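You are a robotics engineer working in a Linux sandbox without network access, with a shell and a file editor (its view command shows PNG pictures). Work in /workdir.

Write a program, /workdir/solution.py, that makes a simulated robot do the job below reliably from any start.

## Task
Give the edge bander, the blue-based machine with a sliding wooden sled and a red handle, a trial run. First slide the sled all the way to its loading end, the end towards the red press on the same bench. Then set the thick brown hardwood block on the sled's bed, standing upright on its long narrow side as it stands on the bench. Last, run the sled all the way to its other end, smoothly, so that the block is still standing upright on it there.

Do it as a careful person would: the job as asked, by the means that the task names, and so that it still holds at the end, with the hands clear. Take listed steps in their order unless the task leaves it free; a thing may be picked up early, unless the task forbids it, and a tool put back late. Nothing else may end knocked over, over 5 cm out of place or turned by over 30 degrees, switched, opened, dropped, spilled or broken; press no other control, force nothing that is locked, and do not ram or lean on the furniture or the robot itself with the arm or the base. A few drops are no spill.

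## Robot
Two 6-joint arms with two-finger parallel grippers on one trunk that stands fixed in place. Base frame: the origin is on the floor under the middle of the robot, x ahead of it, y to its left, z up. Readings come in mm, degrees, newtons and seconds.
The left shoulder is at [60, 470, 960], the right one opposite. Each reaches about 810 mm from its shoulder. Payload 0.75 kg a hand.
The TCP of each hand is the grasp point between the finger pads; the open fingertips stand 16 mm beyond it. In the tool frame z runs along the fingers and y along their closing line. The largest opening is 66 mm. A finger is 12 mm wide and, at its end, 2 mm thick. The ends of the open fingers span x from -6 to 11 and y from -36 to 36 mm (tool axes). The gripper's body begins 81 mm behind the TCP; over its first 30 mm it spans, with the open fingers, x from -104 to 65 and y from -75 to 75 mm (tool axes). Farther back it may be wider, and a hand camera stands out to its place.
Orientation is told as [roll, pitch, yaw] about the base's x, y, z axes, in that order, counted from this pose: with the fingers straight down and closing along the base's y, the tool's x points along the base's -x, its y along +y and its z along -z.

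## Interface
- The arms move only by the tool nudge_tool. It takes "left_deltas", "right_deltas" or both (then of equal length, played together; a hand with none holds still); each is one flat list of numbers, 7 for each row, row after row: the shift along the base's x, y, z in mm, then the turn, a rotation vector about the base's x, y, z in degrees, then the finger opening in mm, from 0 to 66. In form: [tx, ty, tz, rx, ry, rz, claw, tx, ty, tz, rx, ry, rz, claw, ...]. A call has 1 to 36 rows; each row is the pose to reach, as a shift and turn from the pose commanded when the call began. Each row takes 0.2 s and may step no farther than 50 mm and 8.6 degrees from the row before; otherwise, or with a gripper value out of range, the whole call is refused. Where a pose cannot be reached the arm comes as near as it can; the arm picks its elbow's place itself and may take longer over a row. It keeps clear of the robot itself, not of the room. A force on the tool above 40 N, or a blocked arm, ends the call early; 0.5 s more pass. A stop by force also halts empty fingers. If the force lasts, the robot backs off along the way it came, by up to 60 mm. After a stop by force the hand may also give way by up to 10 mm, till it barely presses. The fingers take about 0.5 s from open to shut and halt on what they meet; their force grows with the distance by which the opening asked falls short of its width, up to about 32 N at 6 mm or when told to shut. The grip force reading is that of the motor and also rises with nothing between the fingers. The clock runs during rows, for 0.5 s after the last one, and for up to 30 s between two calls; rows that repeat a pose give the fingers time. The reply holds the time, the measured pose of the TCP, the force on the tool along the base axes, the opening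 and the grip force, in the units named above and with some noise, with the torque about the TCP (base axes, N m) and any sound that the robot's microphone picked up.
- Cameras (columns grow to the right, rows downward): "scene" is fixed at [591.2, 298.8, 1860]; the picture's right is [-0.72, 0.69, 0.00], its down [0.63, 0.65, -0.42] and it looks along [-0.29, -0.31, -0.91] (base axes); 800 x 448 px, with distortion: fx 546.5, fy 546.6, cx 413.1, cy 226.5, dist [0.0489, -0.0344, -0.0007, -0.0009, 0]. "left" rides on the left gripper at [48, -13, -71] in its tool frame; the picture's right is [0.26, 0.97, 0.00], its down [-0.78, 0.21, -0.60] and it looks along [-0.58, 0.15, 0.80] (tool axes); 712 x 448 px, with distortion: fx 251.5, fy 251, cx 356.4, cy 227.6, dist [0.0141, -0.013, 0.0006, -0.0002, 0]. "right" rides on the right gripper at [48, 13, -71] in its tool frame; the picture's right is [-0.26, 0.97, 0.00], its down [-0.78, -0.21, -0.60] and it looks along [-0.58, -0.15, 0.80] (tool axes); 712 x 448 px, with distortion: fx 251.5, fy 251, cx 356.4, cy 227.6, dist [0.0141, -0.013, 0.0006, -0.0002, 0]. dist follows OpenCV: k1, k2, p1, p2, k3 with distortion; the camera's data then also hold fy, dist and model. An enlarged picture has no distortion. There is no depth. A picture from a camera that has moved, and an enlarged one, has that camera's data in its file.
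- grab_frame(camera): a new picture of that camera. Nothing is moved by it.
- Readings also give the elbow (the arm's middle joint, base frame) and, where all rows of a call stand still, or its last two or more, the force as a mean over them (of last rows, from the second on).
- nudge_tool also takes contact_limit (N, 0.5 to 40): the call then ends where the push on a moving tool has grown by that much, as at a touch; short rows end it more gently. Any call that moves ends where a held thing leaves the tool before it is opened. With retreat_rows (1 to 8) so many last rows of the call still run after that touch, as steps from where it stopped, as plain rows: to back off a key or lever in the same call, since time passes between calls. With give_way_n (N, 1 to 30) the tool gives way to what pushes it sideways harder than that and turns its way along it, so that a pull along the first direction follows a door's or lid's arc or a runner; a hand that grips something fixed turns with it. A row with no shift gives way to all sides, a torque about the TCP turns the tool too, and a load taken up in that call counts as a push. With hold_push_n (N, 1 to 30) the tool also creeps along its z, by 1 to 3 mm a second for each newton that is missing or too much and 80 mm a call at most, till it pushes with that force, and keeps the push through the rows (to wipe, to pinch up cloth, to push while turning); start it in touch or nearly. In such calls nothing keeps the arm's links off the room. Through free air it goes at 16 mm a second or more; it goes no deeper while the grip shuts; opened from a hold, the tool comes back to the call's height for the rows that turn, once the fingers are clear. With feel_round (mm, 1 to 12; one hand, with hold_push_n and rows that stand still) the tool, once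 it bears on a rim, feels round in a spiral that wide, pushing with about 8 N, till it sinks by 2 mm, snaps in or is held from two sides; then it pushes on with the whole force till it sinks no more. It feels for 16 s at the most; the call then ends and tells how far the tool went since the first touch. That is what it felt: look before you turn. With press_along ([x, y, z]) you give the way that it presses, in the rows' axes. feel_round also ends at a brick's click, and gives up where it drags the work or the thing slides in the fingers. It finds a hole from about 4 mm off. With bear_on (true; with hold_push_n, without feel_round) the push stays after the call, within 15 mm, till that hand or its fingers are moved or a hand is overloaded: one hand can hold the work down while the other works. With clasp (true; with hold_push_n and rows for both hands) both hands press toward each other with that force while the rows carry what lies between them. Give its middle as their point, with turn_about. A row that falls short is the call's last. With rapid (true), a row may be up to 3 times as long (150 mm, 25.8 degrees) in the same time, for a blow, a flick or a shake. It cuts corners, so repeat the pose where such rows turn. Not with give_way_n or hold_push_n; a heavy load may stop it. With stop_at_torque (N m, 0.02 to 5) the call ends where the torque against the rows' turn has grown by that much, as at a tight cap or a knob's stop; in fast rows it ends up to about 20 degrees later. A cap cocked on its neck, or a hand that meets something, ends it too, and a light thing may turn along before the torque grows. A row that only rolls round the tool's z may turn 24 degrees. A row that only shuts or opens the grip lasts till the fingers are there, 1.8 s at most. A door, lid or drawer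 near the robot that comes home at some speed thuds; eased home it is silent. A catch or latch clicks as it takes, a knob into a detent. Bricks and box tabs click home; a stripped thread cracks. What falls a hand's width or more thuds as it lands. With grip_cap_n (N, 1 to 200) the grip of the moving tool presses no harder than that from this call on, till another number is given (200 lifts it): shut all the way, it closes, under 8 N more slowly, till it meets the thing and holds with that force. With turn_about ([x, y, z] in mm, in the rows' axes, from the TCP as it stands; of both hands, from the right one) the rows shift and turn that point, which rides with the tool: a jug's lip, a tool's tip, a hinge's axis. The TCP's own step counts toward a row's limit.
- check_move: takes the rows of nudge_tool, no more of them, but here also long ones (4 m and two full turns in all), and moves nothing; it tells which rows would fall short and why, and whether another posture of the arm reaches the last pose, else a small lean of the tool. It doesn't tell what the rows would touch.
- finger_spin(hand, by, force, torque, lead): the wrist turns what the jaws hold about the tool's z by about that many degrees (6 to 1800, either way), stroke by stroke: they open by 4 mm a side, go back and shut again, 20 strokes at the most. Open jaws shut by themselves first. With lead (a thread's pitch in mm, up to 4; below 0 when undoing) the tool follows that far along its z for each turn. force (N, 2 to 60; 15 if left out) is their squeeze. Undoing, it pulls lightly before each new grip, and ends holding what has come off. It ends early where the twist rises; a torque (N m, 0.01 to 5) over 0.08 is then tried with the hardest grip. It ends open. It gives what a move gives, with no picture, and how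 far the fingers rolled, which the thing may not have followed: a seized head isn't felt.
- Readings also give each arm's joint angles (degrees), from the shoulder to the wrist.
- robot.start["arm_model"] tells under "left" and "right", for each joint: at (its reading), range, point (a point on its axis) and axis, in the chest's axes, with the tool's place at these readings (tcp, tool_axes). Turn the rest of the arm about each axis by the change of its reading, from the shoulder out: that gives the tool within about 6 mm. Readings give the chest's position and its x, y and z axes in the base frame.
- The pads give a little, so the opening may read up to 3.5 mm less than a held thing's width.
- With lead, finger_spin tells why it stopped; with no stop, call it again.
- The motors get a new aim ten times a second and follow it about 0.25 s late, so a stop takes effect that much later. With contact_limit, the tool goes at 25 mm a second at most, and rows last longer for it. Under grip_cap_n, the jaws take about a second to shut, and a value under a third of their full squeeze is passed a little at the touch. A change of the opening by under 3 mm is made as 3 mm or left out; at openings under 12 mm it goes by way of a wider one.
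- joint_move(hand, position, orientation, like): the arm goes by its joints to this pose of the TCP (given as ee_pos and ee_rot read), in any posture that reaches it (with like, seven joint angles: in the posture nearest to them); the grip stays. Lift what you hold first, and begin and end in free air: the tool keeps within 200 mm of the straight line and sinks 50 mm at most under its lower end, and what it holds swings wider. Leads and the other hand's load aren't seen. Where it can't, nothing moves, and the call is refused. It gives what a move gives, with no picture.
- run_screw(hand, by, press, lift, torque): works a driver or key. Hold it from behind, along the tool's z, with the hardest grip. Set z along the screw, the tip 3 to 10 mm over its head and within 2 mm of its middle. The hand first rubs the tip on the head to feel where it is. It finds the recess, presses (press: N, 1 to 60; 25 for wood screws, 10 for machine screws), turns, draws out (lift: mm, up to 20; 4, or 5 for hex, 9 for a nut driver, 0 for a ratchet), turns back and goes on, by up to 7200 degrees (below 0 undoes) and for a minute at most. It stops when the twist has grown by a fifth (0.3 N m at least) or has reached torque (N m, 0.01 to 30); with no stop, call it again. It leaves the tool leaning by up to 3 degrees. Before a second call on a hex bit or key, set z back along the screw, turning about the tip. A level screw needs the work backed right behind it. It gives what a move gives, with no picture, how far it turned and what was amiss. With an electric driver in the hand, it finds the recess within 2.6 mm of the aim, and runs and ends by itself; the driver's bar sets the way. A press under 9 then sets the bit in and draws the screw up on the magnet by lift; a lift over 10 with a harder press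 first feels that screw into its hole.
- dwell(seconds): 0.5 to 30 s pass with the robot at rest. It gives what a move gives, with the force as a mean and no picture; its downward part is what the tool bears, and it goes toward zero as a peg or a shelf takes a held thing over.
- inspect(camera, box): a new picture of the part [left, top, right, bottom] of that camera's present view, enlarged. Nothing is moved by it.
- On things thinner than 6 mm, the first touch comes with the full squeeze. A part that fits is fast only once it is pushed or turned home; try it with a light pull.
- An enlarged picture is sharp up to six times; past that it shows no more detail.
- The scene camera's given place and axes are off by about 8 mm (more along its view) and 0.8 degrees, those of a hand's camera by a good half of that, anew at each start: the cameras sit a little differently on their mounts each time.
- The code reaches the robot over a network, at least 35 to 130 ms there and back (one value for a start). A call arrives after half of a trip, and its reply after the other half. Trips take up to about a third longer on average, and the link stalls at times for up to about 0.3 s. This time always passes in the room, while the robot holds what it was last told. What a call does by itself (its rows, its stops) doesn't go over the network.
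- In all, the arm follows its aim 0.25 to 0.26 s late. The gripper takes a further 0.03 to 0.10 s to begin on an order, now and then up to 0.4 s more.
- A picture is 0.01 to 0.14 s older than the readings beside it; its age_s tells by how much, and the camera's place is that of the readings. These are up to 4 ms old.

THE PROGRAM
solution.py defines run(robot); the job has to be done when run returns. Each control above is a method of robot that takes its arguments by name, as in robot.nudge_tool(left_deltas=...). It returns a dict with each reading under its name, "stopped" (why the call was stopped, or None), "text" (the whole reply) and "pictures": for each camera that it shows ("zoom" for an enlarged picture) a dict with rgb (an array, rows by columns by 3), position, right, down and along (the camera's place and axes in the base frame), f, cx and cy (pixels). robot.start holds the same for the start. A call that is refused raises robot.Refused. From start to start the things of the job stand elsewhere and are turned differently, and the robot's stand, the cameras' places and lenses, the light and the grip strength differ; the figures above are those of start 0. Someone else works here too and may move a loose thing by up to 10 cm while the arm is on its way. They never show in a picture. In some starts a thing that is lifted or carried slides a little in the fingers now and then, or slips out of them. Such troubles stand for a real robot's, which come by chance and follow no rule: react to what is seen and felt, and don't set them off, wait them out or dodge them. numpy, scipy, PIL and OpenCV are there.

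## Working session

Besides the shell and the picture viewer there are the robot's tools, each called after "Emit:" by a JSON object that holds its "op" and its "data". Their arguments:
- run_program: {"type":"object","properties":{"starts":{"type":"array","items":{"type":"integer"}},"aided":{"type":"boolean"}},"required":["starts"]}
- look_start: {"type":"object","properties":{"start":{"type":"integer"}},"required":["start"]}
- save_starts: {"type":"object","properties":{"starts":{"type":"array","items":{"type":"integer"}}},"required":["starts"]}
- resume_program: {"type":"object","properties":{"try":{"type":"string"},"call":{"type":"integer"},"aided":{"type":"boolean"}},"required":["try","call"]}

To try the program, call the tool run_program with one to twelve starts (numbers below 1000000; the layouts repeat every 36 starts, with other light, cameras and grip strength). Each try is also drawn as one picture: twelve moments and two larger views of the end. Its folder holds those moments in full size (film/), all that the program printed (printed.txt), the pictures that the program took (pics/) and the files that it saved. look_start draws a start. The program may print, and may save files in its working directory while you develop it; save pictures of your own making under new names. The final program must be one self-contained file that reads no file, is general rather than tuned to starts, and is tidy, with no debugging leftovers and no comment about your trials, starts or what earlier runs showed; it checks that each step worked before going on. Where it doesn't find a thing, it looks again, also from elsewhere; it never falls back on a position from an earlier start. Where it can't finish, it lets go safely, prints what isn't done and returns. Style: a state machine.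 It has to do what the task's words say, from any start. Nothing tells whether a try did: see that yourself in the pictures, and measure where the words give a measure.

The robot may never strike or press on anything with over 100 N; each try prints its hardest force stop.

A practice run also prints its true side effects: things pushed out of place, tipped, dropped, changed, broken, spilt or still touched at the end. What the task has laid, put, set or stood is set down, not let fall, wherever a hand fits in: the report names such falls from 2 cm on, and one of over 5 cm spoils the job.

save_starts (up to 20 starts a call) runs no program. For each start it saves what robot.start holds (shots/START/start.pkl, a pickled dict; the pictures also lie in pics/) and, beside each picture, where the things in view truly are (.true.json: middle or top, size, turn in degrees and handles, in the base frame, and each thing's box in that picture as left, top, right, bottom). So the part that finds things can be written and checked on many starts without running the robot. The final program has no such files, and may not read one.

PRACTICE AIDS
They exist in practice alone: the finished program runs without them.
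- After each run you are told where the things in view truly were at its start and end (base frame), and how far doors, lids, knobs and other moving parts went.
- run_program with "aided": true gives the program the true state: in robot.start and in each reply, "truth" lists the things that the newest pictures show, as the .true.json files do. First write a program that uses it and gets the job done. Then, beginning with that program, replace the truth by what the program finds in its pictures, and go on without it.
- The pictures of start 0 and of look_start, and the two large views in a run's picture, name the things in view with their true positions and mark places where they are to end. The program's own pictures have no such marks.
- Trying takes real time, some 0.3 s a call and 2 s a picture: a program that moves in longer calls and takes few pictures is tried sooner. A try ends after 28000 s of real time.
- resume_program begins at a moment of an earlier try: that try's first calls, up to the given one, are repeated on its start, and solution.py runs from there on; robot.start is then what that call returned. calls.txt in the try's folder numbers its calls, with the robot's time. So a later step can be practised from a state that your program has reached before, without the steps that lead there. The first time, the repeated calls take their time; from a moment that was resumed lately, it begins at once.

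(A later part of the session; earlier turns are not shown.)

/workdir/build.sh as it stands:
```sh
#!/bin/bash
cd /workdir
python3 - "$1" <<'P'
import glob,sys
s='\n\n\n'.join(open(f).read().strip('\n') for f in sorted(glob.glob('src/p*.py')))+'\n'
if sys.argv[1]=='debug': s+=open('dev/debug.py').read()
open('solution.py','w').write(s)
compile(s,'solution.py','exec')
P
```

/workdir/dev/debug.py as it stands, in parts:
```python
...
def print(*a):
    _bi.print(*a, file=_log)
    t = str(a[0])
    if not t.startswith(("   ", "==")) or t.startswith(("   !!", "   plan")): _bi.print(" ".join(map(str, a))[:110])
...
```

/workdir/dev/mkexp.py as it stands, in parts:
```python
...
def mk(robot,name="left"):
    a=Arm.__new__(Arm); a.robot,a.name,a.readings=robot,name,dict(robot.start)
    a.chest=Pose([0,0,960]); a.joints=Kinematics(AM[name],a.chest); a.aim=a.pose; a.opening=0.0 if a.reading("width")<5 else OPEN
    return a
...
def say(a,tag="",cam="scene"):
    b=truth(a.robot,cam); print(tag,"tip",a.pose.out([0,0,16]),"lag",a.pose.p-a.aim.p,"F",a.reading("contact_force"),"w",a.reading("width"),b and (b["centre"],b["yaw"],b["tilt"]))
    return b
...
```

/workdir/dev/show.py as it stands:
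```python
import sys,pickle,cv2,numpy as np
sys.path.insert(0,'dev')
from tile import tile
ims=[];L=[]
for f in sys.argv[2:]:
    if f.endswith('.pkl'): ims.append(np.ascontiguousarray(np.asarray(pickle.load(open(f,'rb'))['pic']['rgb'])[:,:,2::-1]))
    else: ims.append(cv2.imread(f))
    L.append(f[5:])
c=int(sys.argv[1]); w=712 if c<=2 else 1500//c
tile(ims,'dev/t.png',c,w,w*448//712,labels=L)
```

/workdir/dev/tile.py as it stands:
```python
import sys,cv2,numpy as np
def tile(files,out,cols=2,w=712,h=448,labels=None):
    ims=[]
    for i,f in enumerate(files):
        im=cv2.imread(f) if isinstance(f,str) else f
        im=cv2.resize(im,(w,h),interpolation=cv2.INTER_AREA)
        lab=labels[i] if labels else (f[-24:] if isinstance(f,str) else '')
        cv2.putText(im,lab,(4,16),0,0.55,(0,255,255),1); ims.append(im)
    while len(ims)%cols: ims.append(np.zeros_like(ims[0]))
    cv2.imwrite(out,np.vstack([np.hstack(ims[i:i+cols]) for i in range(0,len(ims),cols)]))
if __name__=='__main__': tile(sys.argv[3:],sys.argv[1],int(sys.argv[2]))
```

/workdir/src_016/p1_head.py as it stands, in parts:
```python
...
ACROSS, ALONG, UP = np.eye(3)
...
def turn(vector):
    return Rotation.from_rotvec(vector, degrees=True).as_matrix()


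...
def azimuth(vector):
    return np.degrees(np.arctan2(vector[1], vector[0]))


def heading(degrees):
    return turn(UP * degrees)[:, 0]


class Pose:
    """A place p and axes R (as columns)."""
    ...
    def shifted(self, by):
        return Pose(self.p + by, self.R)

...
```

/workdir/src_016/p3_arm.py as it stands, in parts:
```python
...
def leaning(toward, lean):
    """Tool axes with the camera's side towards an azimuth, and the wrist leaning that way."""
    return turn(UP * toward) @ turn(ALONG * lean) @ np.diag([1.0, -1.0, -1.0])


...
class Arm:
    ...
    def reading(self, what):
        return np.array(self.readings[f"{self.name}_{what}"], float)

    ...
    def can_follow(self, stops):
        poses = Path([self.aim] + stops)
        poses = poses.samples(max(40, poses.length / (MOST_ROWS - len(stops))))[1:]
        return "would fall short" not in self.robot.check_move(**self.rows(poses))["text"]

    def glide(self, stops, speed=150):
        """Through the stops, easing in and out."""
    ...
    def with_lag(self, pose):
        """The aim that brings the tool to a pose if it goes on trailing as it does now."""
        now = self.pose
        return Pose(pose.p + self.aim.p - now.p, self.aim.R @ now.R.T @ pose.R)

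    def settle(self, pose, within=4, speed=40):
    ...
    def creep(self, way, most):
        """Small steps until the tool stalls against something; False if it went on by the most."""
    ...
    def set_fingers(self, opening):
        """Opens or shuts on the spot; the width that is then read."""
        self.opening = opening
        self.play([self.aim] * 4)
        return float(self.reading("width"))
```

```bash
cd /workdir && cat src/p2_vision.py
```

```text
# ---------------------------------------------------------------- pictures

# Tints are made of log colour ratios, which shadows and exposure leave alone. Each is high on
# the thing that it is named after, and scaled so that its step at an outline is about 1.
RED, WOOD, BROWN, COLD, DARK, SLATE = range(6)


class View:
    """A picture and its camera. A hand's camera has its place from the tool and the mount."""

    def __init__(self, picture):
        axes = np.array([picture["right"], picture["down"], picture["along"]], float).T
        self.eye = Pose(picture["position"], Rotation.from_matrix(axes).as_matrix())
        self.tool = None
        self.focal = np.array([picture["f"], picture.get("fy") or picture["f"]], float)
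        self.centre = np.array([picture["cx"], picture["cy"]], float)
        self.dist = np.zeros(5) if picture.get("dist") is None else np.array(picture["dist"], float)
        self.rgb = np.asarray(picture["rgb"])[..., :3]
        self.size = np.array(self.rgb.shape[1::-1])
        self.hidden = np.zeros(self.rgb.shape[:2], np.uint8)
        log = np.log(cv2.GaussianBlur(self.rgb.astype(np.float32), (0, 0), 0.7) + 6)
        over_green, over_blue = log[..., 0] - log[..., 1], log[..., 0] - log[..., 2]
        self.redness = cv2.GaussianBlur(over_green - 0.5 * over_blue, (0, 0), 1.0)
        brown = (over_green + 0.6 * over_blue) / 0.28 - 18 * np.clip(self.redness - 0.08, 0, 0.35)
        slate = cv2.morphologyEx(-1.6 * over_blue - 0.8 * log[..., 0], cv2.MORPH_CLOSE,
                                 cv2.getStructuringElement(cv2.MORPH_ELLIPSE, (19, 19)))
        self.tints = np.stack([over_green / 0.45, over_blue / 0.35, brown, -over_blue / 0.35, -log[..., 1] / 0.8, slate])
        self.blurred = {}

    def ride(self, tool, mount, opening):
        """Place the camera on the tool and mask out the fingers."""
        self.tool, self.eye = tool, tool * mount
        for side in (1, -1):
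            edge = (FINGER_EDGE - ALONG * (OPEN - opening) / 2) * [1, side, 1]
            a, b, c, d = self.pixels(mount.into(edge))
            wedge = [b + 900 * unit(a - b), b, c, c + 900 * unit(d - c)]
            cv2.fillPoly(self.hidden, [np.int32(wedge)], 1)
        self.hidden = cv2.dilate(self.hidden, np.ones((9, 9), np.uint8))

    def without(self, pose, box):
        """This view with a box masked out."""
        corners = self.project(pose.out(grid(*(box + [[-5], [5]]).T)))
        view = copy(self)
        view.hidden = cv2.fillConvexPoly(self.hidden.copy(), cv2.convexHull(np.int32(corners)), 1)
        return view

    def pixels(self, local):
        """Pixels of points in the camera's axes."""
        depth = np.maximum(local[..., 2], 1e-3)
        x, y = np.clip(local[..., 0] / depth, -1.9, 1.9), np.clip(local[..., 1] / depth, -1.9, 1.9)
        k1, k2, p1, p2, k3 = self.dist
        r2 = np.minimum(x * x + y * y, 2.8)
        gain = 1 + r2 * (k1 + r2 * (k2 + r2 * k3))
        u = x * gain + 2 * p1 * x * y + p2 * (r2 + 2 * x * x)
        v = y * gain + p1 * (r2 + 2 * y * y) + 2 * p2 * x * y
        return np.stack([u, v], -1) * self.focal + self.centre

    def project(self, world):
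        return self.pixels(self.eye.into(world))

    def on_plane(self, pixels, height):
        """The points at this height that the pixels show."""
        flat = (pixels - self.centre) / self.focal
        for _ in range(5):
            flat = flat + (pixels - self.pixels(np.c_[flat, np.ones(len(flat))])) / self.focal
        rays = np.c_[flat, np.ones(len(flat))] @ self.eye.R.T
        return self.eye.p + rays * ((height - self.eye.p[2]) / np.minimum(rays[:, 2], -1e-3))[:, None]

    def nearest(self, image, pixels):
        at = np.clip(np.rint(pixels).astype(int), 0, self.size - 1)
        return image[..., at[..., 1], at[..., 0]]

    def shows(self, pixels):
        inside = np.all((pixels >= 2) & (pixels < self.size - 3), axis=-1)
        return inside & (self.nearest(self.hidden, pixels) == 0)

    def tint(self, blur, kinds, pixels):
        if blur not in self.blurred:
            self.blurred[blur] = np.stack([cv2.GaussianBlur(tint, (0, 0), blur) for tint in self.tints])
        at = np.clip(np.rint(pixels).astype(int), 0, self.size - 1)
        return self.blurred[blur][kinds, at[..., 1], at[..., 0]]

    def contrast(self, blur, kinds, pixels, normals):
        """How well outlines at these pixels (last axis but one) part a tint from its surroundings."""
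        reach = normals * blur * 1.2
        step = self.tint(blur, kinds, pixels - reach) - self.tint(blur, kinds, pixels + reach)
        shown = self.shows(pixels)
        return (np.clip(step, -0.3, 0.8) * shown).mean(-1) / np.maximum(shown.mean(-1), 0.6)

    def edges_near(self, kinds, pixels, normals, reach):
        """Offset along each normal, and strength, of the sharpest fall of the tint."""
        steps = np.arange(-reach - 2, reach + 2.01, 0.5)
        beside = normals[:, ::-1] * [1, -1]
        spots = (pixels[:, None, None] + normals[:, None, None] * steps[:, None, None]
                 + beside[:, None, None] * np.arange(-2.0, 3.0)[:, None]).astype(np.float32)
        profile = np.zeros(spots.shape[:2])
        for kind in np.unique(kinds):
            some = spots[kinds == kind]
            values = cv2.remap(self.tints[kind], some.reshape(len(some), -1, 2), None, cv2.INTER_LINEAR,
                               borderMode=cv2.BORDER_REPLICATE)
            profile[kinds == kind] = values.reshape(some.shape[:-1]).mean(-1)
        fall, slope = profile[:, :-8] - profile[:, 8:], profile[:, 2:-6] - profile[:, 6:-2]
        rows, peak = np.arange(len(pixels)), np.argmax(slope, 1)
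        k = np.clip(peak, 1, slope.shape[1] - 2)
        before, top, after = slope[rows, k - 1], slope[rows, k], slope[rows, k + 1]
        fine = np.clip(0.5 * (before - after) / np.minimum(before - 2 * top + after, -1e-6), -1, 1)
        return steps[k + 4] + 0.5 * fine, np.where(k == peak, fall[rows, k], 0)


# ---------------------------------------------------------------- outlines
# An outline, for an eye in the thing's frame, is rows of (point, direction, outward) and their tints.

def boxes_rim(eye, boxes, spacing):
    rows = []
    for box in np.asarray(boxes, float):
        for k, i, j in ((0, 1, 2), (1, 2, 0), (2, 0, 1)):
            count = max(2, int((box[1, k] - box[0, k]) / spacing))
            for si, sj in ((0, 0), (0, 1), (1, 0), (1, 1)):
                if ((eye[i] - box[si, i]) * (si - 0.5) > 0) != ((eye[j] - box[sj, j]) * (sj - 0.5) > 0):
                    edge = np.zeros((count, 3, 3))
                    edge[:, 0, k] = box[0, k] + (np.arange(count) + 0.5) / count * (box[1, k] - box[0, k])
                    edge[:, 0, i], edge[:, 0, j], edge[:, 1, k] = box[si, i], box[sj, j], 1
                    side = unit(np.cross(edge[:, 1], edge[:, 0] - eye))
                    edge[:, 2] = side * np.sign((side * (edge[:, 0] - box.mean(0))).sum(1))[:, None]
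                    rows.append(edge)
    rows = np.concatenate(rows) if rows else np.zeros((0, 3, 3))
    return rows[np.all([np.isinf(ray_entry(eye, rows[:, 0] + rows[:, 2], box)) for box in boxes], 0)]


def sled_outline(eye):
    bend, angles = HANDLE_BEND, np.radians([22, 45, 68])
    half = np.vstack([np.c_[np.zeros(8), np.linspace(3, HANDLE_LEG - bend, 8)],
                      np.c_[bend - bend * np.cos(angles), HANDLE_LEG - bend + bend * np.sin(angles)],
                      np.c_[np.linspace(bend, 34, 6), np.full(6, HANDLE_LEG)]])
    line = np.c_[np.vstack([half[::-1] * [1, -1], half]), np.zeros(2 * len(half))]
    direction = unit(np.gradient(line, axis=0))
    side = unit(np.cross(direction, line - eye))
    tube = np.concatenate([np.stack([line + s * HANDLE_RADIUS * side, direction, s * side], 1) for s in (1, -1)])
    tube = tube[np.all([ray_entry(eye, tube[:, 0], box) > 1 for box in SLED_BOXES], 0)]
    wood = boxes_rim(eye, SLED_BOXES, 7)
    return np.concatenate([tube, wood]), np.r_[np.full(len(tube), RED), np.full(len(wood), WOOD)]


def foot_outline(eye):
    """The two ends of the machine's foot, against the bench."""
    rows = boxes_rim(eye, FOOT_BOXES, 6)
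    rows = rows[(rows[:, 1, 0] == 1) & (rows[:, 0, 0] < FOOT_BOXES[1, 1, 0])]
    return rows, np.full(len(rows), COLD)


def block_outline(eye):
    rows = boxes_rim(eye, [BLOCK_BOX], 2.5)
    return rows, np.full(len(rows), BROWN)


def control_outline(eye):
    rows = boxes_rim(eye, [PRESS_CONTROL], 4)
    return rows, np.full(len(rows), SLATE)


def finger_outline(_eye):
    rows = []
    for corners in (FINGER_EDGE, FINGER_EDGE * [1, -1, 1]):
        for a, b, count in zip(corners, corners[1:], (12, 4, 12)):
            points = a + ((np.arange(count) + 0.5) / count)[:, None] * (b - a)
            rows.append(np.stack([points, np.tile(unit(b - a), (count, 1)), unit(points - corners.mean(0))], 1))
    rows = np.concatenate(rows)
    return rows, np.full(len(rows), DARK)


def outward(at, ahead, beside):
    """Picture normals of an outline, from the pixels of its points, directions and outward steps."""
    normals = unit(ahead - at)[:, ::-1] * [1, -1]
    return normals * np.sign(((beside - at) * normals).sum(1))[:, None]


# ---------------------------------------------------------------- fitting

# quality: the part of the visible outline that lies on an edge; share: the part that is visible.
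Fit = namedtuple("Fit", "pose eye quality share")
NO_FIT = Fit(None, None, 0.0, 0.0)
SEARCH_ROUNDS = ((10, 3000, 100), (6, 2000, 60), (6, 1200, 40), (4, 1000, 40), (4, 600, 30), (2, 600, 30), (2, 400, 20))


class OutlineFit:
    """Shifts and turns a thing, and the camera, within their doubts till the outline meets the picture.

    A doubt is one number or three (the camera's in base axes, the thing's in its own).
    A hand's camera turns about the TCP, as the hand's own error does.
    """

    def __init__(self, view, outline, pose, eye_shift=0, eye_turn=0, shift=0, spin=0):
        self.view, self.outline, self.pose = view, outline, pose
        self.doubt = np.concatenate([np.broadcast_to(d, 3) for d in (eye_shift, eye_turn, shift, spin)]).astype(float)
        self.free = np.flatnonzero(self.doubt)

    def frames(self, states):
        full = np.zeros((len(states), 12))
        full[:, self.free] = states * self.doubt[self.free]
        eye, swing = self.view.eye, turn(full[:, 3:6])
        pivot = (self.view.tool or eye).p
        return (pivot + full[:, :3] + swing @ (eye.p - pivot), swing @ eye.R,
                self.pose.out(full[:, 6:9]), self.pose.R @ turn(full[:, 9:]))

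    def project(self, states, points):
        eye_p, eye_R, p, R = self.frames(states)
        return self.view.pixels(points @ (R.transpose(0, 2, 1) @ eye_R) + (p - eye_p)[:, None] @ eye_R)

    def trace(self, state):
        """The visible outline at this state, evenly spaced in the picture, and how the state moves it."""
        eye_p, _, p, R = (part[0] for part in self.frames(state[None]))
        rows, kinds = self.outline((eye_p - p) @ R)
        at, ahead, beside = (self.project(state[None], rows[:, 0] + step)[0] for step in (0, rows[:, 1], rows[:, 2]))
        seen = self.view.shows(at)
        lengths, count = np.linalg.norm(ahead - at, axis=1) * seen, min(seen.sum(), 120)
        some = np.searchsorted(np.cumsum(lengths), (np.arange(count) + 0.5) * lengths.sum() / max(count, 1))
        points, normals = rows[some, 0], outward(at, ahead, beside)[some]
        moved = self.project(state + 0.01 * np.eye(len(state)), points)
        slopes = ((moved - at[some]) * normals).sum(-1).T / 0.01
        return points, kinds[some], at[some], normals, slopes, seen.sum() / max(len(seen), 1)

    def solve(self, seed):
        random = np.random.default_rng(seed)
        one = np.eye(len(self.free))
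        state, spread = random.normal(size=len(one)) * (seed > 0), one
        for blur, count, keep in SEARCH_ROUNDS:
            points, kinds, _, normals, slopes, _ = self.trace(state)
            if len(points) < 12:
                return NO_FIT
            least = np.linalg.inv(one + slopes.T @ slopes / (len(points) * (0.3 * blur) ** 2))
            tries = random.multivariate_normal(state, spread + 0.5 * least, count, check_valid="ignore")
            tries[0] = state
            score = self.view.contrast(blur, kinds, self.project(tries, points), normals) - 0.002 * (tries ** 2).sum(1)
            best = tries[np.argsort(-score)[:keep]]
            state = best[:keep // 4].mean(0)
            spread = (best - state).T @ (best - state) / keep
        for reach in (7, 5, 4, 3, 3):
            points, kinds, at, normals, slopes, share = self.trace(state)
            if len(points) < 12:
                return NO_FIT
            offsets, strength = self.view.edges_near(kinds, at, normals, reach)
            change = np.zeros(len(state))
            for _ in range(6):
                weight = np.clip(strength - 0.2, 0, 0.6) / (1 + ((offsets - slopes @ change) / (0.3 * reach)) ** 2) ** 2
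                change = np.linalg.solve(slopes.T @ (slopes * weight[:, None]) + one, slopes.T @ (weight * offsets) - state)
            state = state + change
        on_edge = (strength > 0.3) & (np.abs(offsets - slopes @ change) < 1.5)
        eye_p, eye_R, p, R = (part[0] for part in self.frames(state[None]))
        return Fit(Pose(p, R), Pose(eye_p, eye_R), on_edge.mean(), share)


def merit(found):
    return found.quality * min(1.0, found.share / 0.6)


def fit(view, outline, pose, **doubts):
    problem, best = OutlineFit(view, outline, pose, **doubts), NO_FIT
    for seed in range(6):
        best = max(best, problem.solve(seed), key=merit)
        if merit(best) > 0.95 - 0.05 * seed:
            break
    return best


def sweep(view, outline, pose, shifts, blur=3):
    """The best of many shifted copies of a pose, by a quick look: (contrast, pose)."""
    rows, kinds = outline(pose.into(view.eye.p))
    if not len(rows):
        return 0.0, pose
    normals = outward(*(view.project(pose.out(rows[:, 0] + step)) for step in (0, rows[:, 1], rows[:, 2])))
    score = view.contrast(blur, kinds, view.project(pose.out(rows[:, 0]) + shifts[:, None]), normals)
    return score.max(), pose.shifted(shifts[np.argmax(score)])


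# ---------------------------------------------------------------- finding things

def find_sled(view, heights):
    """Tries each red patch that has the handle's length at one of the heights."""
    count, labels, stats, _ = cv2.connectedComponentsWithStats(np.uint8((view.redness > 0.21) & (view.hidden == 0)))
    guesses = []
    for label in range(1, count):
        if stats[label, cv2.CC_STAT_AREA] < 60:
            continue
        pixels = np.argwhere(labels == label)[:, ::-1].astype(float)
        for height in heights:
            points = view.on_plane(pixels[::1 + len(pixels) // 400], height)
            middle, sides, angle = cv2.minAreaRect(np.float32(points[:, :2]))
            if not (60 < max(sides) < 165 and 8 < min(sides) < 75):
                continue
            for yaw in angle + 90 * (sides[0] > sides[1]) + np.array([0, 180]):
                pose = standing(np.r_[middle, height] - 18 * heading(yaw), yaw)
                shifts = grid(np.arange(-18, 19, 3), np.arange(-40, 41, 4), [0]) @ pose.R.T
                guesses.append(sweep(view, sled_outline, pose, shifts))
    guesses.sort(key=lambda guess: -guess[0])
    fits = [fit(view, sled_outline, pose, eye_turn=3.5 if view.tool else 0, shift=(8, 8, 15), spin=(0, 0, 3))
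            for _, pose in guesses[:2]]
    return max(fits, key=merit, default=NO_FIT)


def find_machine(view, sled):
    """The sled's pose at its loading end, from the ends of the machine's foot."""
    shifts = np.arange(-20, TRAVEL + 21, 2)[:, None] * sled.R[:, 1]
    guess = sled.shifted(sled.R[:, 1] * TRAVEL / 2)
    for _ in range(2):
        guess = sweep(view, foot_outline, guess, shifts + sled.p - guess.p)[1]
    return fit(view, foot_outline, guess, shift=(0, 3, 0))


def red_on_bench(view, machine, side):
    """The 10 mm cells beyond one end of the machine (side 1: the end stop's) that look red."""
    end = FOOT_BOXES[0, (side + 1) // 2, 1]
    cells = machine.out(grid(np.arange(-100, 400, 10), end + side * np.arange(60, 900, 10), [BENCH_Z + 20]))
    pixels = view.project(cells)
    return cells[view.shows(pixels) & (view.nearest(view.redness, pixels) > 0.12)]


def find_block(view, machine, near=None):
    """The standing block: anywhere on the bench beside the machine, or within 150 mm of a point, at its height."""
    height = BENCH_Z + BLOCK[2] / 2 if near is None else machine.into(near)[2]
    across = np.arange(-200, 290, 6)
    local = grid(across, np.arange(-800, 900, 6), [height])
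    cells = machine.out(local)
    pixels = view.project(cells)
    inside = box_distance(local[:, :2], FOOT_BOXES[0, :, :2]) > 0 if near is None else np.linalg.norm(cells - near, axis=1) < 150
    usable = view.shows(pixels) & inside
    brown = np.where(view.shows(pixels), view.tint(2, BROWN, pixels), 0).reshape(len(across), -1)
    level = np.where(usable, cv2.GaussianBlur(np.float32(brown), (0, 0), 2).ravel(), -np.inf)
    shifts, guesses = grid(np.arange(-66, 67, 6), np.arange(-66, 67, 6), [0]), []
    for _ in range(7):
        if np.isinf(level.max()):
            break
        seed = cells[np.argmax(level)]
        level[np.linalg.norm(cells - seed, axis=1) < 75] = -np.inf
        guesses.append(max((sweep(view, block_outline, standing(seed, yaw), shifts, 4 if view.tool else 2)
                            for yaw in range(0, 180, 9)), key=lambda guess: guess[0]))
    guesses.sort(key=lambda guess: -guess[0])
    doubts = dict(eye_turn=(3, 3, 0) if view.tool else 0, shift=(10, 10, 4), spin=(0, 0, 5))
    return max((fit(view, block_outline, pose, **doubts) for _, pose in guesses[:3]), key=merit, default=NO_FIT)


def is_hardwood(view, block):
    """Whether the picture is browner there than its pale wood, whose outlines can pass for the block's."""
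    pixels = view.project(block.out(grid(*[np.linspace(-0.35, 0.35, 5)] * 3) * BLOCK))
    pale = (view.tints[WOOD] > 0.95) & (view.redness < 0.11) & (view.rgb[..., 1] > 100)
    level = np.median(view.tints[BROWN][pale]) if pale.any() else 0
    return np.mean(view.tint(2, BROWN, pixels) > level + 0.5) > 0.3


def uncovered(before, after, block):
    """Of the first picture's part that the held block covered, how much looks different in the second."""
    pixels = grid(*(np.arange(8, side - 8, 8) for side in before.size))
    rays = before.eye.out(np.c_[(pixels - before.centre) / before.focal, np.ones(len(pixels))])
    covered = np.isfinite(ray_entry(block.into(before.eye.p), block.into(rays), BLOCK_BOX)) & before.shows(pixels)
    change = cv2.absdiff(*(cv2.GaussianBlur(view.rgb[..., 1], (0, 0), 4) for view in (before, after)))
    return (before.nearest(change, pixels[covered]) > 30).sum() / max(covered.sum(), 1)


def find_press(view, machine, near):
    """Slides a pattern of the press (grey box, red foot, bench round them) over the bench, then fits the box."""
    pose = Pose(np.r_[near[:2], machine.p[2] + BENCH_Z], machine.R)
    for reach, step in ((240, 12), (36, 4)):
        eye = pose.into(view.eye.p)
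        rim = boxes_rim(eye, [PRESS_CONTROL], 10)
        grey = np.vstack([rim[:, 0] - 7 * rim[:, 2], grid([30, 60, 90], [20, 60], [40, 110])])
        red = np.vstack([grid([-14, -2], np.arange(135, 335, 25), [20]), grid(np.arange(140, 250, 25), [65, 85], [20])])
        bench = np.vstack([grid(np.arange(-10, 131, 14), [-5, -20], [0]), grid([-10, -25], [5, 20, 35], [0]),
                           grid([-34, -50], np.arange(55, 335, 25), [0])])
        red, bench = (part[ray_entry(eye, part, PRESS_CONTROL) > 1] for part in (red, bench))
        shifts = grid(np.arange(-reach, reach + 1, step), np.arange(-reach, reach + 1, step), [0])
        is_red = view.redness > 0.11
        is_wood = (view.tints[WOOD] > 0.95) & ~is_red
        is_grey = ~is_wood & ~is_red & (view.tints[DARK] > -np.log(110) / 0.8)
        votes = []
        for points, matches in ((grey, is_grey), (red, is_red), (bench, is_wood)):
            pixels = view.project(pose.out(points) + shifts[:, None])
            votes.append((view.shows(pixels) * (2.0 * view.nearest(matches, pixels) - 1)).sum(1) / max(len(points), 1))
        total = 0.4 * votes[0] + 0.2 * votes[1] + 0.4 * votes[2]
        pose = pose.shifted(shifts[total >= total.max() - 0.01].mean(0))
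    doubts = dict(eye_turn=3, shift=(15, 15, 8)) if view.tool else dict(shift=(8, 8, 3))
    return fit(view, control_outline, pose, **doubts)
```

```bash
cd /workdir && cat src/p4_plan.py; cat dev/mkexp.py dev/e1.py; cat dev/debug.py
```

```text
# ---------------------------------------------------------------- planning

CARRY_GAP = 60.0
BLOCK_ROOM = 8.0
BLOCK_POINTS = grid(np.linspace(-1, 1, 7), (-1, 1), (-1, 0, 1)) * BLOCK / 2
# Places in the machine's frame, as (x, y, yaw of the block's end that the wrist leans to).
BED_PLACES = ((106, 10, 90), (102, 20, 90), (106, 18, 98))
REGRIP_PLACES = ((-15, 285, 90), (-15, 285, 270))
# Spots beside the machine where the carried block may turn.
GATES = ((20, 290), (-25, 220), (-45, 180), (60, 190))

# block: where it stands; grip: the tool in its frame; carry: its poses in the air; target: where it is set.
Transfer = namedtuple("Transfer", "block grip carry target")


def grip_on_block(offset, depth, lean):
    return Pose([offset, 0, BLOCK[2] / 2 - depth], leaning(0, lean))


def swept(stops, points):
    """Points that ride with a pose, all along its way through the stops."""
    poses = Path(stops).samples(20)
    return points @ np.array([pose.R.T for pose in poses]) + np.array([pose.p for pose in poses])[:, None]


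class Workshop:
    """Where things are known to be, and clear ways among them."""

    def __init__(self, chest):
        self.chest = chest
        self.machine = self.sled = self.press = self.block = None

    def obstacles(self):
        things = ((self.chest, BODY_BOXES), (self.machine, [*FOOT_BOXES, *TOWER_BOXES]),
                  (self.sled, [*SLED_BOXES, HANDLE_BOX]), (self.press, PRESS_BOXES))
        return [(pose, np.array(boxes)) for pose, boxes in things if pose]

    def distances(self, points, with_block=False):
        """Of each point from the nearest thing, leaving out the bench."""
        obstacles = self.obstacles() + [(self.block, [BLOCK_BOX])] * bool(with_block and self.block)
        least = np.full(points.shape[:-1], np.inf)
        for pose, boxes in obstacles:
            local = pose.into(points)
            for box in boxes:
                least = np.minimum(least, box_distance(local, box))
        return least

    def arm_room(self, arm, stops, angles, with_block=False):
        """The arm's least distance from anything on its way through the stops, and its last angles."""
        balls = []
        for pose in Path(stops).samples(30)[1:]:
            angles = arm.joints.solve(pose, angles)
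            if angles is None:
                return -np.inf, None
            balls.append(arm.joints.balls(angles))
        balls = np.concatenate(balls)
        over_bench = balls[:, 2] - self.machine.p[2] - BENCH_Z if self.machine else np.inf
        return (np.minimum(over_bench, self.distances(balls[:, :3], with_block)) - balls[:, 3]).min(), angles

    def route(self, arm, goal):
        """The stops of a clear way for the empty hand, straight or over the top; None if there is none."""
        here, best, most = arm.pose, None, 5.0
        ways = [[goal]]
        for rise in (0, 60, 120):
            height = max(here.p[2], goal.p[2]) + rise
            first, second = (pose.shifted(UP * (height - pose.p[2])) for pose in (here, goal))
            middle = Pose((first.p + second.p) / 2, leaning(180, 10))
            ways += [[first, second, goal], [first, middle, second, goal]]
        for way in ways:
            room = self.arm_room(arm, [here] + way, arm.angles, with_block=True)[0]
            if room > most + 3 * bool(best):
                best, most = way, room
            if most > 35:
                break
        return best

    def places(self, spots, floor):
        return [self.machine * standing([x, y, floor + BLOCK[2] / 2], yaw) for x, y, yaw in spots]

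    def approach(self, block, grip):
        """The tool's poses for a first look, a last look and the grasp."""
        sunk = max(0, 24 - grip.R[2] @ CAMERA)
        last_look = Pose([grip.p[0] + 30 + sunk, 0, BLOCK[2] / 2 + 38 + sunk], grip.R)
        on_bench = self.machine.into(block.p)[2] < BED_Z
        first_look = Pose([55, 0, 165], leaning(0, 10)) if on_bench else last_look.shifted(ACROSS * 30)
        return block * first_look, block * last_look, block * grip

    def carries(self, block, target):
        """Ways for the block through the air: up, then across, turning where there is room and as the wrist can."""
        height = max(block.p[2], target.p[2]) + CARRY_GAP
        halfway = turn(UP * np.mean([azimuth(pose.R[:, 0]) % 360 for pose in (block, target)]))
        first, last = (Pose([*pose.p[:2], height], pose.R) for pose in (block, target))
        for spot in (block.p, target.p, *(self.machine.out([*gate, 0]) for gate in GATES)):
            gate = np.r_[spot[:2], height]
            yield [first, Pose((first.p + gate) / 2, halfway), Pose(gate, last.R), last]
            yield [first, Pose(gate, first.R), Pose(gate, halfway), Pose(gate, last.R), last]

    def options(self, arm, block, target, grips):
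        """Transfers to one target, each with its cost and the least room that it leaves the hand."""
        def reserve(grip):
            return min(map(arm.joints.reserve, (*self.approach(block, grip), target.shifted(UP * CARRY_GAP) * grip)))

        def hand_room(stops, frames):
            balls = np.array([frame.out(HAND_BALLS[:, :3]) for frame in frames])
            room = self.distances(swept(stops, balls.reshape(-1, 3))).min(0)
            return (room.reshape(len(balls), -1) - HAND_BALLS[:, 3]).min(1)

        grips = [grip for grip in grips if reserve(grip) > REACH_RESERVE]
        picking = [hand_room(self.approach(block, grip), [Pose([0, 0, 0])])[0] for grip in grips]
        strains = [0.3 * (180 - tilt_of(grip) + grip.p[0]) + 1.2 * grip.p[2] - 0.6 * min(reserve(grip), EASY_REACH)
                   for grip in grips]
        for carry in self.carries(block, target) if grips else ():
            load = self.distances(swept(carry, BLOCK_POINTS)).min()
            if load < min(BLOCK_ROOM, self.distances(carry[0].out(BLOCK_POINTS)).min() - 1):
                continue
            path = Path(carry)
            places = self.machine.into([pose.p for pose in path.samples(20)])
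            # A carry is the better the shorter it is, and the farther from the bench's front edge.
            hazard = 0.02 * path.length + 0.015 * np.maximum(-places[:, 0], 0).sum()
            for grip, strain, hand in zip(grips, strains, np.minimum(picking, hand_room([block, *carry, target], grips))):
                yield strain + hazard - min(hand, 30) - min(load, 22), hand, Transfer(block, grip, carry, target)

    def transfers(self, arm, targets, grips, margin):
        """Clear ways to take the block with one of the grips and set it on one of the targets, the best first."""
        options = [(cost + 3 * rank, end, way) for end, (rank, target) in product((0, 180), enumerate(targets))
                   for cost, hand, way in self.options(arm, self.block * standing([0, 0, 0], end), target, grips)
                   if hand >= margin]
        tried = Counter()
        for _, end, way in sorted(options, key=lambda option: option[0]):
            tried[end, way.grip] += 1
            if tried[end, way.grip] > 5:
                continue
            stops = self.approach(way.block, way.grip)
            arrival = [Pose(stops[0].p, leaning(180, 10)), stops[0]]
            work = [*stops, *(pose * way.grip for pose in (*way.carry, way.target))]
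            angles = self.arm_room(arm, [arm.pose, *arrival], arm.angles)[1]
            if angles is not None and self.arm_room(arm, work, angles)[0] >= margin - 2:
                yield way, arrival + work[1:]

    def plans(self, arm, detour):
        """Straight to the bed where the hand has room for the lean that this needs, else to a free spot first."""
        kinds = [(self.places(BED_PLACES, BED_Z), [grip_on_block(15, 26, lean) for lean in range(10, 70, 5)])]
        spots = self.places(REGRIP_PLACES, BENCH_Z)
        if np.linalg.norm(spots[0].p - self.block.p) > 20 or abs(spots[0].R[:, 0] @ self.block.R[:, 0]) < 0.95:
            grips = [grip_on_block(*kind) for kind in product((15, 35), (26, 16), range(0, 70, 12))]
            kinds.insert(0 if detour else 1, (spots, grips))
        for margin, (targets, grips) in product((18, 8), kinds):
            yield from self.transfers(arm, targets, grips, margin)
import sys,glob,pickle,json,numpy as np
lib=''.join(open(f).read()+'\n' for f in sorted(glob.glob('/workdir/src/p[1-4]*.py')))
r=pickle.load(open('/workdir/shots/0/start.pkl','rb'))
am=json.loads(json.dumps(r['arm_model'],default=lambda x:np.asarray(x).tolist()))
pre=f'''
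np.set_printoptions(precision=1, suppress=True, linewidth=220)
AM={am!r}
class X: pass
def mk(robot,name="left"):
    a=Arm.__new__(Arm); a.robot,a.name,a.readings=robot,name,dict(robot.start)
    a.chest=Pose([0,0,960]); a.joints=Kinematics(AM[name],a.chest); a.aim=a.pose; a.opening=0.0 if a.reading("width")<5 else OPEN
    return a
def truth(robot,cam="scene"):
    T=robot.grab_frame(camera=cam)["truth"]; T=T.get("things",T) if isinstance(T,dict) else T
    return next((t for t in T if "block" in t["name"]),None)
def say(a,tag="",cam="scene"):
    b=truth(a.robot,cam); print(tag,"tip",a.pose.out([0,0,16]),"lag",a.pose.p-a.aim.p,"F",a.reading("contact_force"),"w",a.reading("width"),b and (b["centre"],b["yaw"],b["tilt"]))
    return b
'''
open('/workdir/solution.py','w').write(lib+pre+open(sys.argv[1]).read())
def at(tip,R): return Pose(np.array(tip)-R[:,2]*16,R)
def run(robot):
    a=mk(robot); a.opening=50
    b=say(a); c=np.array(b["centre"]); u=heading(b["yaw"]-90)
    R=leaning(azimuth(-u),35)
    start=c-u*42.5+UP*8
    a.glide([a.aim.shifted(UP*40),at(start-u*25+UP*100,R),at(start-u*25,R)],120); a.settle(at(start-u*25,R),within=2)
    say(a,"ready","left")
    a.glide([a.aim.shifted(u*22)],30); say(a,"touch")
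    for i in range(6):
        a.glide([a.aim.shifted(u*7+UP*7)],20); say(a,i)


# ================================================================ DEBUG LAYER
import pickle as _pk, time as _tm, sys as _sys, traceback as _tb
np.set_printoptions(precision=1, suppress=True, linewidth=220)
import builtins as _bi
_log = open("log.txt", "w", buffering=1)
def print(*a):
    _bi.print(*a, file=_log)
    t = str(a[0])
    if not t.startswith(("   ", "==")) or t.startswith(("   !!", "   plan")): _bi.print(" ".join(map(str, a))[:110])
class _D: n = 0; truth = {}; last = None; job = None; clock = 0
def _note(rep):
    T = rep.get("truth")
    if T:
        for t in (T.get("things", T) if isinstance(T, dict) else T): _D.truth[t["name"]] = t
class _Spy:
    def __init__(s, r): s.r = r; s.start = r.start; s.Refused = r.Refused; _note(r.start)
    def __getattr__(s, name):
        def call(**kw):
            rep = getattr(s.r, name)(**kw); _note(rep)
            if name == "check_move" and "short" in rep["text"]: print("   check:", rep["text"][:260])
            if name == "nudge_tool":
                _D.clock = rep["clock"]
                extra = [l for l in rep["text"].split("\n") if ":" not in l[:24] or "sound" in l.lower() or "heard" in l.lower()]
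                if rep["stopped"] or any(w in rep["text"].lower() for w in ("sound", "heard", "thud", "short", "left the")): print("   !!", f"t={rep['clock']:.0f}", rep["stopped"], "|", [e for e in extra if "joints allow" not in e and e != rep["stopped"]])
            if name == "grab_frame":
                _D.n += 1; _D.last = f"{_D.n:02d}{kw['camera']}"
                b = _D.truth.get("hardwood block"); sl = _D.truth.get("bander sled")
                print(f"   pic {_D.last}", f"TRUE block {b['centre']} yaw {b['yaw']} tilt {b['tilt']}" if b else "", f"sled {sl['handles'][0]} s={sl['now']}" if sl else "")
                j = _D.job
                _pk.dump(dict(pic=rep["pictures"][kw["camera"]], cam=kw["camera"], truth=dict(_D.truth), widths={a.name: float(a.reading("width")) for a in (j.left, j.right)},
                              mounts={a.name: [(m.p, m.R) for m in (a.told_mount, a.mount)] for a in (j.left, j.right)},
                              shop={k: (v.p, v.R) for k, v in vars(j.shop).items() if isinstance(v, Pose)}), open(f"v{_D.last}.pkl", "wb"))
            return rep
        return call
_play = Arm.play
def _play2(s, poses):
    ok = _play(s, poses); p = s.pose
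    print(f"   t={_D.clock:.1f} {s.name[0].upper()} n={len(poses)} p={p.p} lag={p.p-poses[-1].p} r={turn_vector(p.R@poses[-1].R.T)} F={s.reading('contact_force')} w={s.reading('width')} g={s.reading('gripper_force')} q={np.rint(s.angles).astype(int)}" + ("" if ok else " FAILED"))
    if s.name == "left" and _D.job.hold and _D.truth and len(poses) > 4:
        _note(s.robot.r.grab_frame(camera="scene")); b = _D.truth["hardwood block"]
        print("   held", b["centre"], "yaw", b["yaw"], "tilt", b["tilt"], "dz %.0f" % (b["centre"][2] - (p * _D.job.hold.inverse()).p[2]))
    return ok
Arm.play = _play2
_fit = fit
def fit(view, outline, pose, **d):
    f = _fit(view, outline, pose, **d)
    who = _sys._getframe(1).f_code.co_name
    if f.pose is None: print("   fit", outline.__name__, who, "none"); return f
    print(f"   fit {outline.__name__[:-8]} [{who}] q={f.quality:.2f} sh={f.share:.2f} p={f.pose.p} yaw={azimuth(f.pose.R[:,0]):.1f} tilt={tilt_of(f.pose):.1f} d={f.pose.p-pose.p} eye={turn_vector(f.eye.R@view.eye.R.T)}")
    if outline is not finger_outline and (who not in ("<listcomp>", "<genexpr>", "find_block") or merit(f) > .5):
        im = np.ascontiguousarray(view.rgb[:, :, ::-1]).copy(); im[view.hidden > 0] //= 2
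        for u in view.pixels(f.eye.into(f.pose.out(outline(f.pose.into(f.eye.p))[0][:, 0]))): cv2.circle(im, (int(u[0] * 4), int(u[1] * 4)), 4, (0, 255, 0), -1, cv2.LINE_AA, 2)
        cv2.imwrite(f"f{_D.last or '00'}_{outline.__name__[:-8]}.jpg", im)
    return f
_unc = uncovered
def uncovered(a, b, block):
    u = _unc(a, b, block); print("   uncovered %.2f" % u); return u
def _wrap(name):
    m = getattr(Job, name)
    def w(s):
        print(f"== {name.upper()} t={_D.clock:.1f}"); r = m(s)
        if name == "find_press" and s.shop.press: print("   press", s.shop.press.p, "in machine", s.shop.machine.into(s.shop.press.p))
        return r
    setattr(Job, name, w)
for _s in State:
    if _s is not State.DONE: _wrap(_s.name.lower())
_plan = Job.plan_transfer
def _plan2(s):
    x = _plan(s)
    print("   plan", x and f"a={azimuth(x.block.R[:,0])%360:.0f} lean {180-tilt_of(x.grip):.0f} tgt {s.shop.machine.into(x.target.p)} gate {s.shop.machine.into(x.carry[-2].p)} g{x.grip.p[[0,2]]}")
    return x
Job.plan_transfer = _plan2
def run(robot):
    _D.job = Job(_Spy(robot)); _D.job.run()
```

```bash
cd /workdir && ./build.sh && cp solution.py dev/check.py && diff solution.py dev/clean_016.py && echo identical; ls runs/016_start1014 runs/016_start1014/pics | head -60; cat runs/016_start1014/calls.txt | sed -n 40,80p | cut -c1-220
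```

```text
identical
runs/016_start1014:
calls.txt
film
film.png
pics
printed.txt
solution.py

runs/016_start1014/pics:
000_left.json
000_left.png
000_right.json
000_right.png
000_scene.json
000_scene.png
001_scene.json
001_scene.png
004_right.json
004_right.png
006_left.json
006_left.png
010_right.json
010_right.png
023_right.json
023_right.png
026_scene.json
026_scene.png
028_right.json
028_right.png
029_scene.json
029_scene.png
030_scene.json
030_scene.png
034_left.json
034_left.png
037_left.json
037_left.png
040_left.json
040_left.png
044_left.json
044_left.png
077_right.json
077_right.png
078_scene.json
078_scene.png
079_scene.json
079_scene.png
083_left.json
083_left.png
085_left.json
085_left.png
089_left.json
089_left.png
095_right.json
095_right.png
096_scene.json
096_scene.png
097_scene.json
097_scene.png
099_left.json
40 84.3 s nudge_tool
41 85.8 s nudge_tool
42 87.1 s nudge_tool
43 88.5 s nudge_tool
44 89.9 s nudge_tool
45 91.3 s nudge_tool
46 92.7 s nudge_tool
47 94.0 s nudge_tool
48 95.4 s nudge_tool
49 96.8 s nudge_tool
50 98.2 s nudge_tool
51 99.6 s nudge_tool
52 101.0 s nudge_tool
53 102.3 s nudge_tool
54 103.7 s nudge_tool
55 105.1 s nudge_tool
56 106.5 s nudge_tool
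57 107.9 s nudge_tool
58 110.3 s nudge_tool
59 113.3 s nudge_tool
60 117.5 s nudge_tool
61 117.6 s grab_frame
62 123.8 s grab_frame
63 129.5 s grab_frame
64 136.8 s check_move
65 141.0 s nudge_tool
66 141.0 s grab_frame
67 143.8 s nudge_tool
68 143.9 s grab_frame
69 147.0 s nudge_tool
70 148.6 s nudge_tool
71 148.7 s grab_frame
72 151.8 s nudge_tool
73 153.6 s nudge_tool
74 156.6 s nudge_tool
75 160.8 s nudge_tool
76 160.9 s grab_frame
77 166.4 s grab_frame
78 171.4 s grab_frame
79 179.0 s nudge_tool
80 179.1 s grab_frame
```

```bash
cd /workdir && cat > dev/e2.py <<'E'
def at(tip,R): return Pose(np.array(tip)-R[:,2]*16,R)
def run(robot):
    a=mk(robot); a.opening=66
    b=say(a); c=np.array(b["centre"]); u=heading(b["yaw"]-90); ax=np.cross(UP,u)
    R=turn(-45*ax)@leaning(azimuth(ax),0)
    corner=c-u*42.5+UP*20
    tip=corner+R[:,2]*22
    g=at(tip,R)
    print(a.can_follow([a.aim.shifted(UP*60),g*Pose(-UP*70),g]))
    a.glide([a.aim.shifted(UP*60),g*Pose(-UP*70)],120); a.settle(g*Pose(-UP*70),within=2)
    say(a,"ready","left")
    a.glide([a.with_lag(g)],40); a.settle(g,within=2); say(a,"in")
    robot.grab_frame(camera="left")
    for w in (50,44,38,32):
        a.set_fingers(w); say(a,"w%d g%.1f"%(w,a.reading("gripper_force")))
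    piv=c+u*42.5-UP*20; s=a.aim
    for ang in (8,16,24,32):
        T=turn(ax*ang); a.glide([Pose(piv+T@(s.p-piv),T@s.R)],30); say(a,ang)
    robot.grab_frame(camera="left")
E
python3 dev/mkexp.py dev/e2.py
```

```text
(no output)
```

Emit:
{"op": "resume_program", "data": {"try": "016_start1014", "call": 72, "aided": true}}

```text
start 1014: the program ran to its end; ended at 180 s after 26 calls; force stops 0; side effects: vice block tipped; bander sled was not taken as far as it goes; picture: runs/020_start1014/film.png
truly, at the start (base frame, mm): bander sled middle [546.0, -127.0, 909.0], slid to 120.0 (shut 0.0, open 280.0); hardwood block middle [458.0, 280.0, 892.0], turned 92.0 degrees; bander sled bed top [574.0, -133.0, 910.0], turned -90.0 degrees; glue roller middle [650.0, -162.0, 936.0], turned to -0.0 degrees (shut 0.0, open 360.0); glue roller arm middle [672.0, -162.0, 967.0], slid to -0.0 (shut 0.0, open 30.0); bander heater switch middle [672.0, -318.0, 955.0], turned to -24.0 degrees (shut -24.0, open 24.0)
truly, at the end (base frame, mm): bander sled middle [546.0, -7.0, 909.0], slid to 0.0 (shut 0.0, open 280.0); hardwood block middle [410.0, 282.0, 870.0], turned 91.0 degrees; bander sled bed top [574.0, -13.0, 910.0], turned -90.0 degrees; press heater switch middle [522.0, 505.0, 915.0], turned to -24.0 degrees (shut -24.0, open 24.0); glue roller middle [650.0, -162.0, 936.0], turned to -0.0 degrees (shut 0.0, open 360.0); glue roller arm middle [672.0, -162.0, 967.0], slid to -0.0 (shut 0.0, open 30.0); plywood core middle [713.0, 330.0, 859.0], turned -90.0 degrees; bander heater switch middle [672.0, -318.0, 955.0], turned to -24.0 degrees (shut -24.0, open 24.0); glue heat dial middle [672.0, -395.0, 950.0], turned to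 -0.0 degrees (shut 0.0, open 120.0)
truly, parts that move: bander sled slides from 0 (shut) to 280 (open) mm: 120 at the start, 0 to 120 on the way, 0 at the end; glue roller turns from 0 (shut) to 360 (open) degrees: -0 at the start, -0 to -0 on the way, -0 at the end; glue roller arm slides from 0 (shut) to 30 (open) mm: -0 at the start, -0 to -0 on the way, -0 at the end; bander heater switch turns from -24 (shut) to 24 (open) degrees: -24 at the start, -24 to -24 on the way, -24 at the end; press heater switch turns from -24 (shut) to 24 (open) degrees: -24 at the start, -24 to -24 on the way, -24 at the end; glue heat dial turns from 0 (shut) to 120 (open) degrees: -0 at the start, -0 to -0 on the way, -0 at the end
 tip [458.  296.6 946.5] lag [0. 0. 0.] F [-0.8  0.9 -0.7] w 0.0 ([397.0, 283.0, 870.0], 93.0, 90)
True
ready tip [320.5 279.  925.5] lag [ 1.2 -0.9  4.3] F [ 5.6 -6.2 -1.5] w 65.9 ([397.0, 283.0, 870.0], 93.0, 90)
in tip [369.9 282.3 874.7] lag [-2.1  2.5  6.7] F [-12.4  12.5   7.4] w 65.5 ([397.0, 283.0, 870.0], 93.0, 90)
w50 g0.5 tip [370.2 281.8 873.5] lag [-1.8  2.   5.5] F [-8.   7.8  3.5] w 49.9 ([397.0, 283.0, 870.0], 93.0, 90)
w44 g4.3 tip [370.4 281.5 873.6] lag [-1.6  1.7  5.7] F [-7.8  7.7  3.7] w 45.2 ([399.0, 283.0, 870.0], 93.0, 90)
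w38 g2.8 tip [372.3 280.  876.8] lag [0. 0. 0.] F [ 1.3 -3.2  0.7] w 35.9 ([404.0, 282.0, 870.0], 92.0, 90)
w32 g3.4 tip [372.2 279.7 877.7] lag [-0.1 -0.3  0.8] F [-1.3  1.9  0.4] w 33.1 ([405.0, 282.0, 870.0], 92.0, 90)
8 tip [372.7 279.4 879.7] lag [0. 0. 0.] F [ 3.2 -4.   1.8] w 32.0 ([405.0, 282.0, 870.0], 92.0, 90)
16 tip [378.9 281.  887.8] lag [-3.2  0.4 -6.5] F [-5.6  3.  -5.4] w 32.0 ([408.0, 282.0, 870.0], 91.0, 90)
24 tip [385.3 280.1 901.6] lag [-3.8 -0.8 -0.3] F [-10.8   6.7  -2.3] w 32.0 ([410.0, 282.0, 870.0], 91.0, 90)
32 tip [394.4 281.2 907.7] lag [-2.4  0.  -0.7] F [-12.6   7.1  -3.4] w 32.0 ([410.0, 282.0, 870.0], 91.0, 90)
```

```bash
cd /workdir && cat > dev/e3.py <<'E'
def run(robot):
    a=mk(robot); a.opening=66
    b=say(a); c=np.array(b["centre"]); u=heading(b["yaw"]-90); ax=np.cross(UP,u)
    piv=c+u*42.5-UP*20
    def pose(phi,lean,press,e=7):
        T=turn(ax*phi); R=leaning(azimuth(u),lean)
        pt=piv+T@(-u*e+UP*(40-press))
        return Pose(pt-R@np.array([0,0,16]),R)
    g=pose(0,0,-15)
    print(a.can_follow([a.aim.shifted(UP*60),g.shifted(UP*50),g,pose(65,45,0)]))
    a.glide([a.aim.shifted(UP*60),g.shifted(UP*50)],120); a.glide([g],40); a.settle(g,within=2)
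    say(a,"ready","left")
    print(a.creep(-UP,30)); say(a,"touch")
    off=a.aim.p-pose(0,0,0).p; print("off",off)
    off[2]=0
    for phi in (8,16,24,32,40,48,56,64,72):
        a.glide([pose(phi,min(phi,45),10).shifted(off)],40); say(a,phi)
    robot.grab_frame(camera="left")
E
python3 dev/mkexp.py dev/e3.py
```

```text
(no output)
```

Emit:
{"op": "resume_program", "data": {"try": "016_start1014", "call": 72, "aided": true}}

```text
start 1014: the program ran to its end; ended at 192 s after 33 calls; force stops 0; side effects: vice block tipped; bander sled was not taken as far as it goes; picture: runs/021_start1014/film.png
truly, at the start (base frame, mm): bander sled middle [546.0, -127.0, 909.0], slid to 120.0 (shut 0.0, open 280.0); hardwood block middle [458.0, 280.0, 892.0], turned 92.0 degrees; bander sled bed top [574.0, -133.0, 910.0], turned -90.0 degrees; glue roller middle [650.0, -162.0, 936.0], turned to -0.0 degrees (shut 0.0, open 360.0); glue roller arm middle [672.0, -162.0, 967.0], slid to -0.0 (shut 0.0, open 30.0); bander heater switch middle [672.0, -318.0, 955.0], turned to -24.0 degrees (shut -24.0, open 24.0)
truly, at the end (base frame, mm): bander sled middle [546.0, -7.0, 909.0], slid to 0.0 (shut 0.0, open 280.0); hardwood block middle [398.0, 283.0, 870.0], turned 93.0 degrees; bander sled bed top [574.0, -13.0, 910.0], turned -90.0 degrees; press heater switch middle [522.0, 505.0, 915.0], turned to -24.0 degrees (shut -24.0, open 24.0); plywood core middle [713.0, 330.0, 859.0], turned -90.0 degrees; glue roller middle [650.0, -162.0, 936.0], turned to -0.0 degrees (shut 0.0, open 360.0); glue roller arm middle [672.0, -162.0, 967.0], slid to -0.0 (shut 0.0, open 30.0); bander heater switch middle [672.0, -318.0, 955.0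], turned to -24.0 degrees (shut -24.0, open 24.0); teak veneer panel middle [883.0, 330.0, 852.0], turned -90.0 degrees; laminate press cord middle [867.0, 485.0, 909.0]
truly, parts that move: bander sled slides from 0 (shut) to 280 (open) mm: 120 at the start, 0 to 120 on the way, 0 at the end; glue roller turns from 0 (shut) to 360 (open) degrees: -0 at the start, -0 to -0 on the way, -0 at the end; glue roller arm slides from 0 (shut) to 30 (open) mm: -0 at the start, -0 to -0 on the way, -0 at the end; bander heater switch turns from -24 (shut) to 24 (open) degrees: -24 at the start, -24 to -24 on the way, -24 at the end; press heater switch turns from -24 (shut) to 24 (open) degrees: -24 at the start, -24 to -24 on the way, -24 at the end
 tip [458.  296.6 946.5] lag [0. 0. 0.] F [-0.8  0.9 -0.7] w 0.0 ([397.0, 283.0, 870.0], 93.0, 90)
False
ready tip [433.4 285.7 904.9] lag [1.8 0.6 8.6] F [ 1.5 -0.1  6.3] w 65.9 ([397.0, 283.0, 870.0], 93.0, 90)
True
touch tip [433.1 284.3 890. ] lag [ 1.3 -0.7 14.7] F [ 6.9 -5.2 20.7] w 65.9 ([397.0, 283.0, 870.0], 93.0, 90)
off [ -0.7   0.3 -14.7]
8 tip [433.5 284.3 891.2] lag [-2.4 -0.9 10.5] F [-16.9   6.7   7.6] w 65.9 ([397.0, 283.0, 870.0], 93.0, 90)
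16 tip [438.9 284.6 891.3] lag [-1.1 -0.8 10.5] F [-17.1   6.7   6.7] w 65.9 ([400.0, 283.0, 875.0], 93.0, 83)
24 tip [442.8 284.9 887.8] lag [-1.6 -0.6  7.5] F [-17.6   6.3   4.1] w 65.9 ([398.0, 283.0, 870.0], 93.0, 90)
32 tip [447.  285.2 882.8] lag [-1.4 -0.5  3.5] F [-20.8   5.9  -1.3] w 65.9 ([398.0, 283.0, 870.0], 93.0, 90)
40 tip [451.7 284.1 881.6] lag [-0.7 -1.9  3.9] F [-27.2   7.7  -0.2] w 65.9 ([398.0, 283.0, 870.0], 93.0, 90)
48 tip [455.3 285.5 878.3] lag [-0.8 -0.7  2.8] F [-29.4   9.2   0. ] w 65.9 ([398.0, 283.0, 870.0], 93.0, 90)
56 tip [458.3 285.3 876.2] lag [-1.1 -1.1  3.4] F [-29.7   8.7  -0.2] w 65.9 ([398.0, 283.0, 870.0], 93.0, 90)
64 tip [461.7 285.4 872.3] lag [-0.7 -1.1  2.6] F [-30.3   8.7   0.4] w 65.9 ([398.0, 283.0, 870.0], 93.0, 90)
72 tip [465.  285.7 868.5] lag [ 0.2 -1.   2.4] F [-31.9   8.3   0.2] w 65.9 ([398.0, 283.0, 870.0], 93.0, 90)
```

```bash
cd /workdir && ls runs/021_start1014/pics | head -40; python3 dev/show.py 2 $(ls runs/021_start1014/pics/*left.png | tail -2) runs/021_start1014/film/*0[3-6]* 2>&1 | tail -3; ls runs/021_start1014/film
```

```text
096_scene.json
096_scene.png
102_left.json
102_left.png
111_scene.json
111_scene.png
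113_scene.json
113_scene.png
115_scene.json
115_scene.png
117_scene.json
117_scene.png
119_scene.json
119_scene.png
121_scene.json
121_scene.png
123_scene.json
123_scene.png
125_scene.json
125_scene.png
127_scene.json
127_scene.png
129_scene.json
129_scene.png
130_left.json
130_left.png
00_149s.png
01_152s.png
02_169s.png
03_172s.png
04_175s.png
05_177s.png
06_182s.png
07_185s.png
08_187s.png
09_188s.png
10_192s.png
11_192s.png
```

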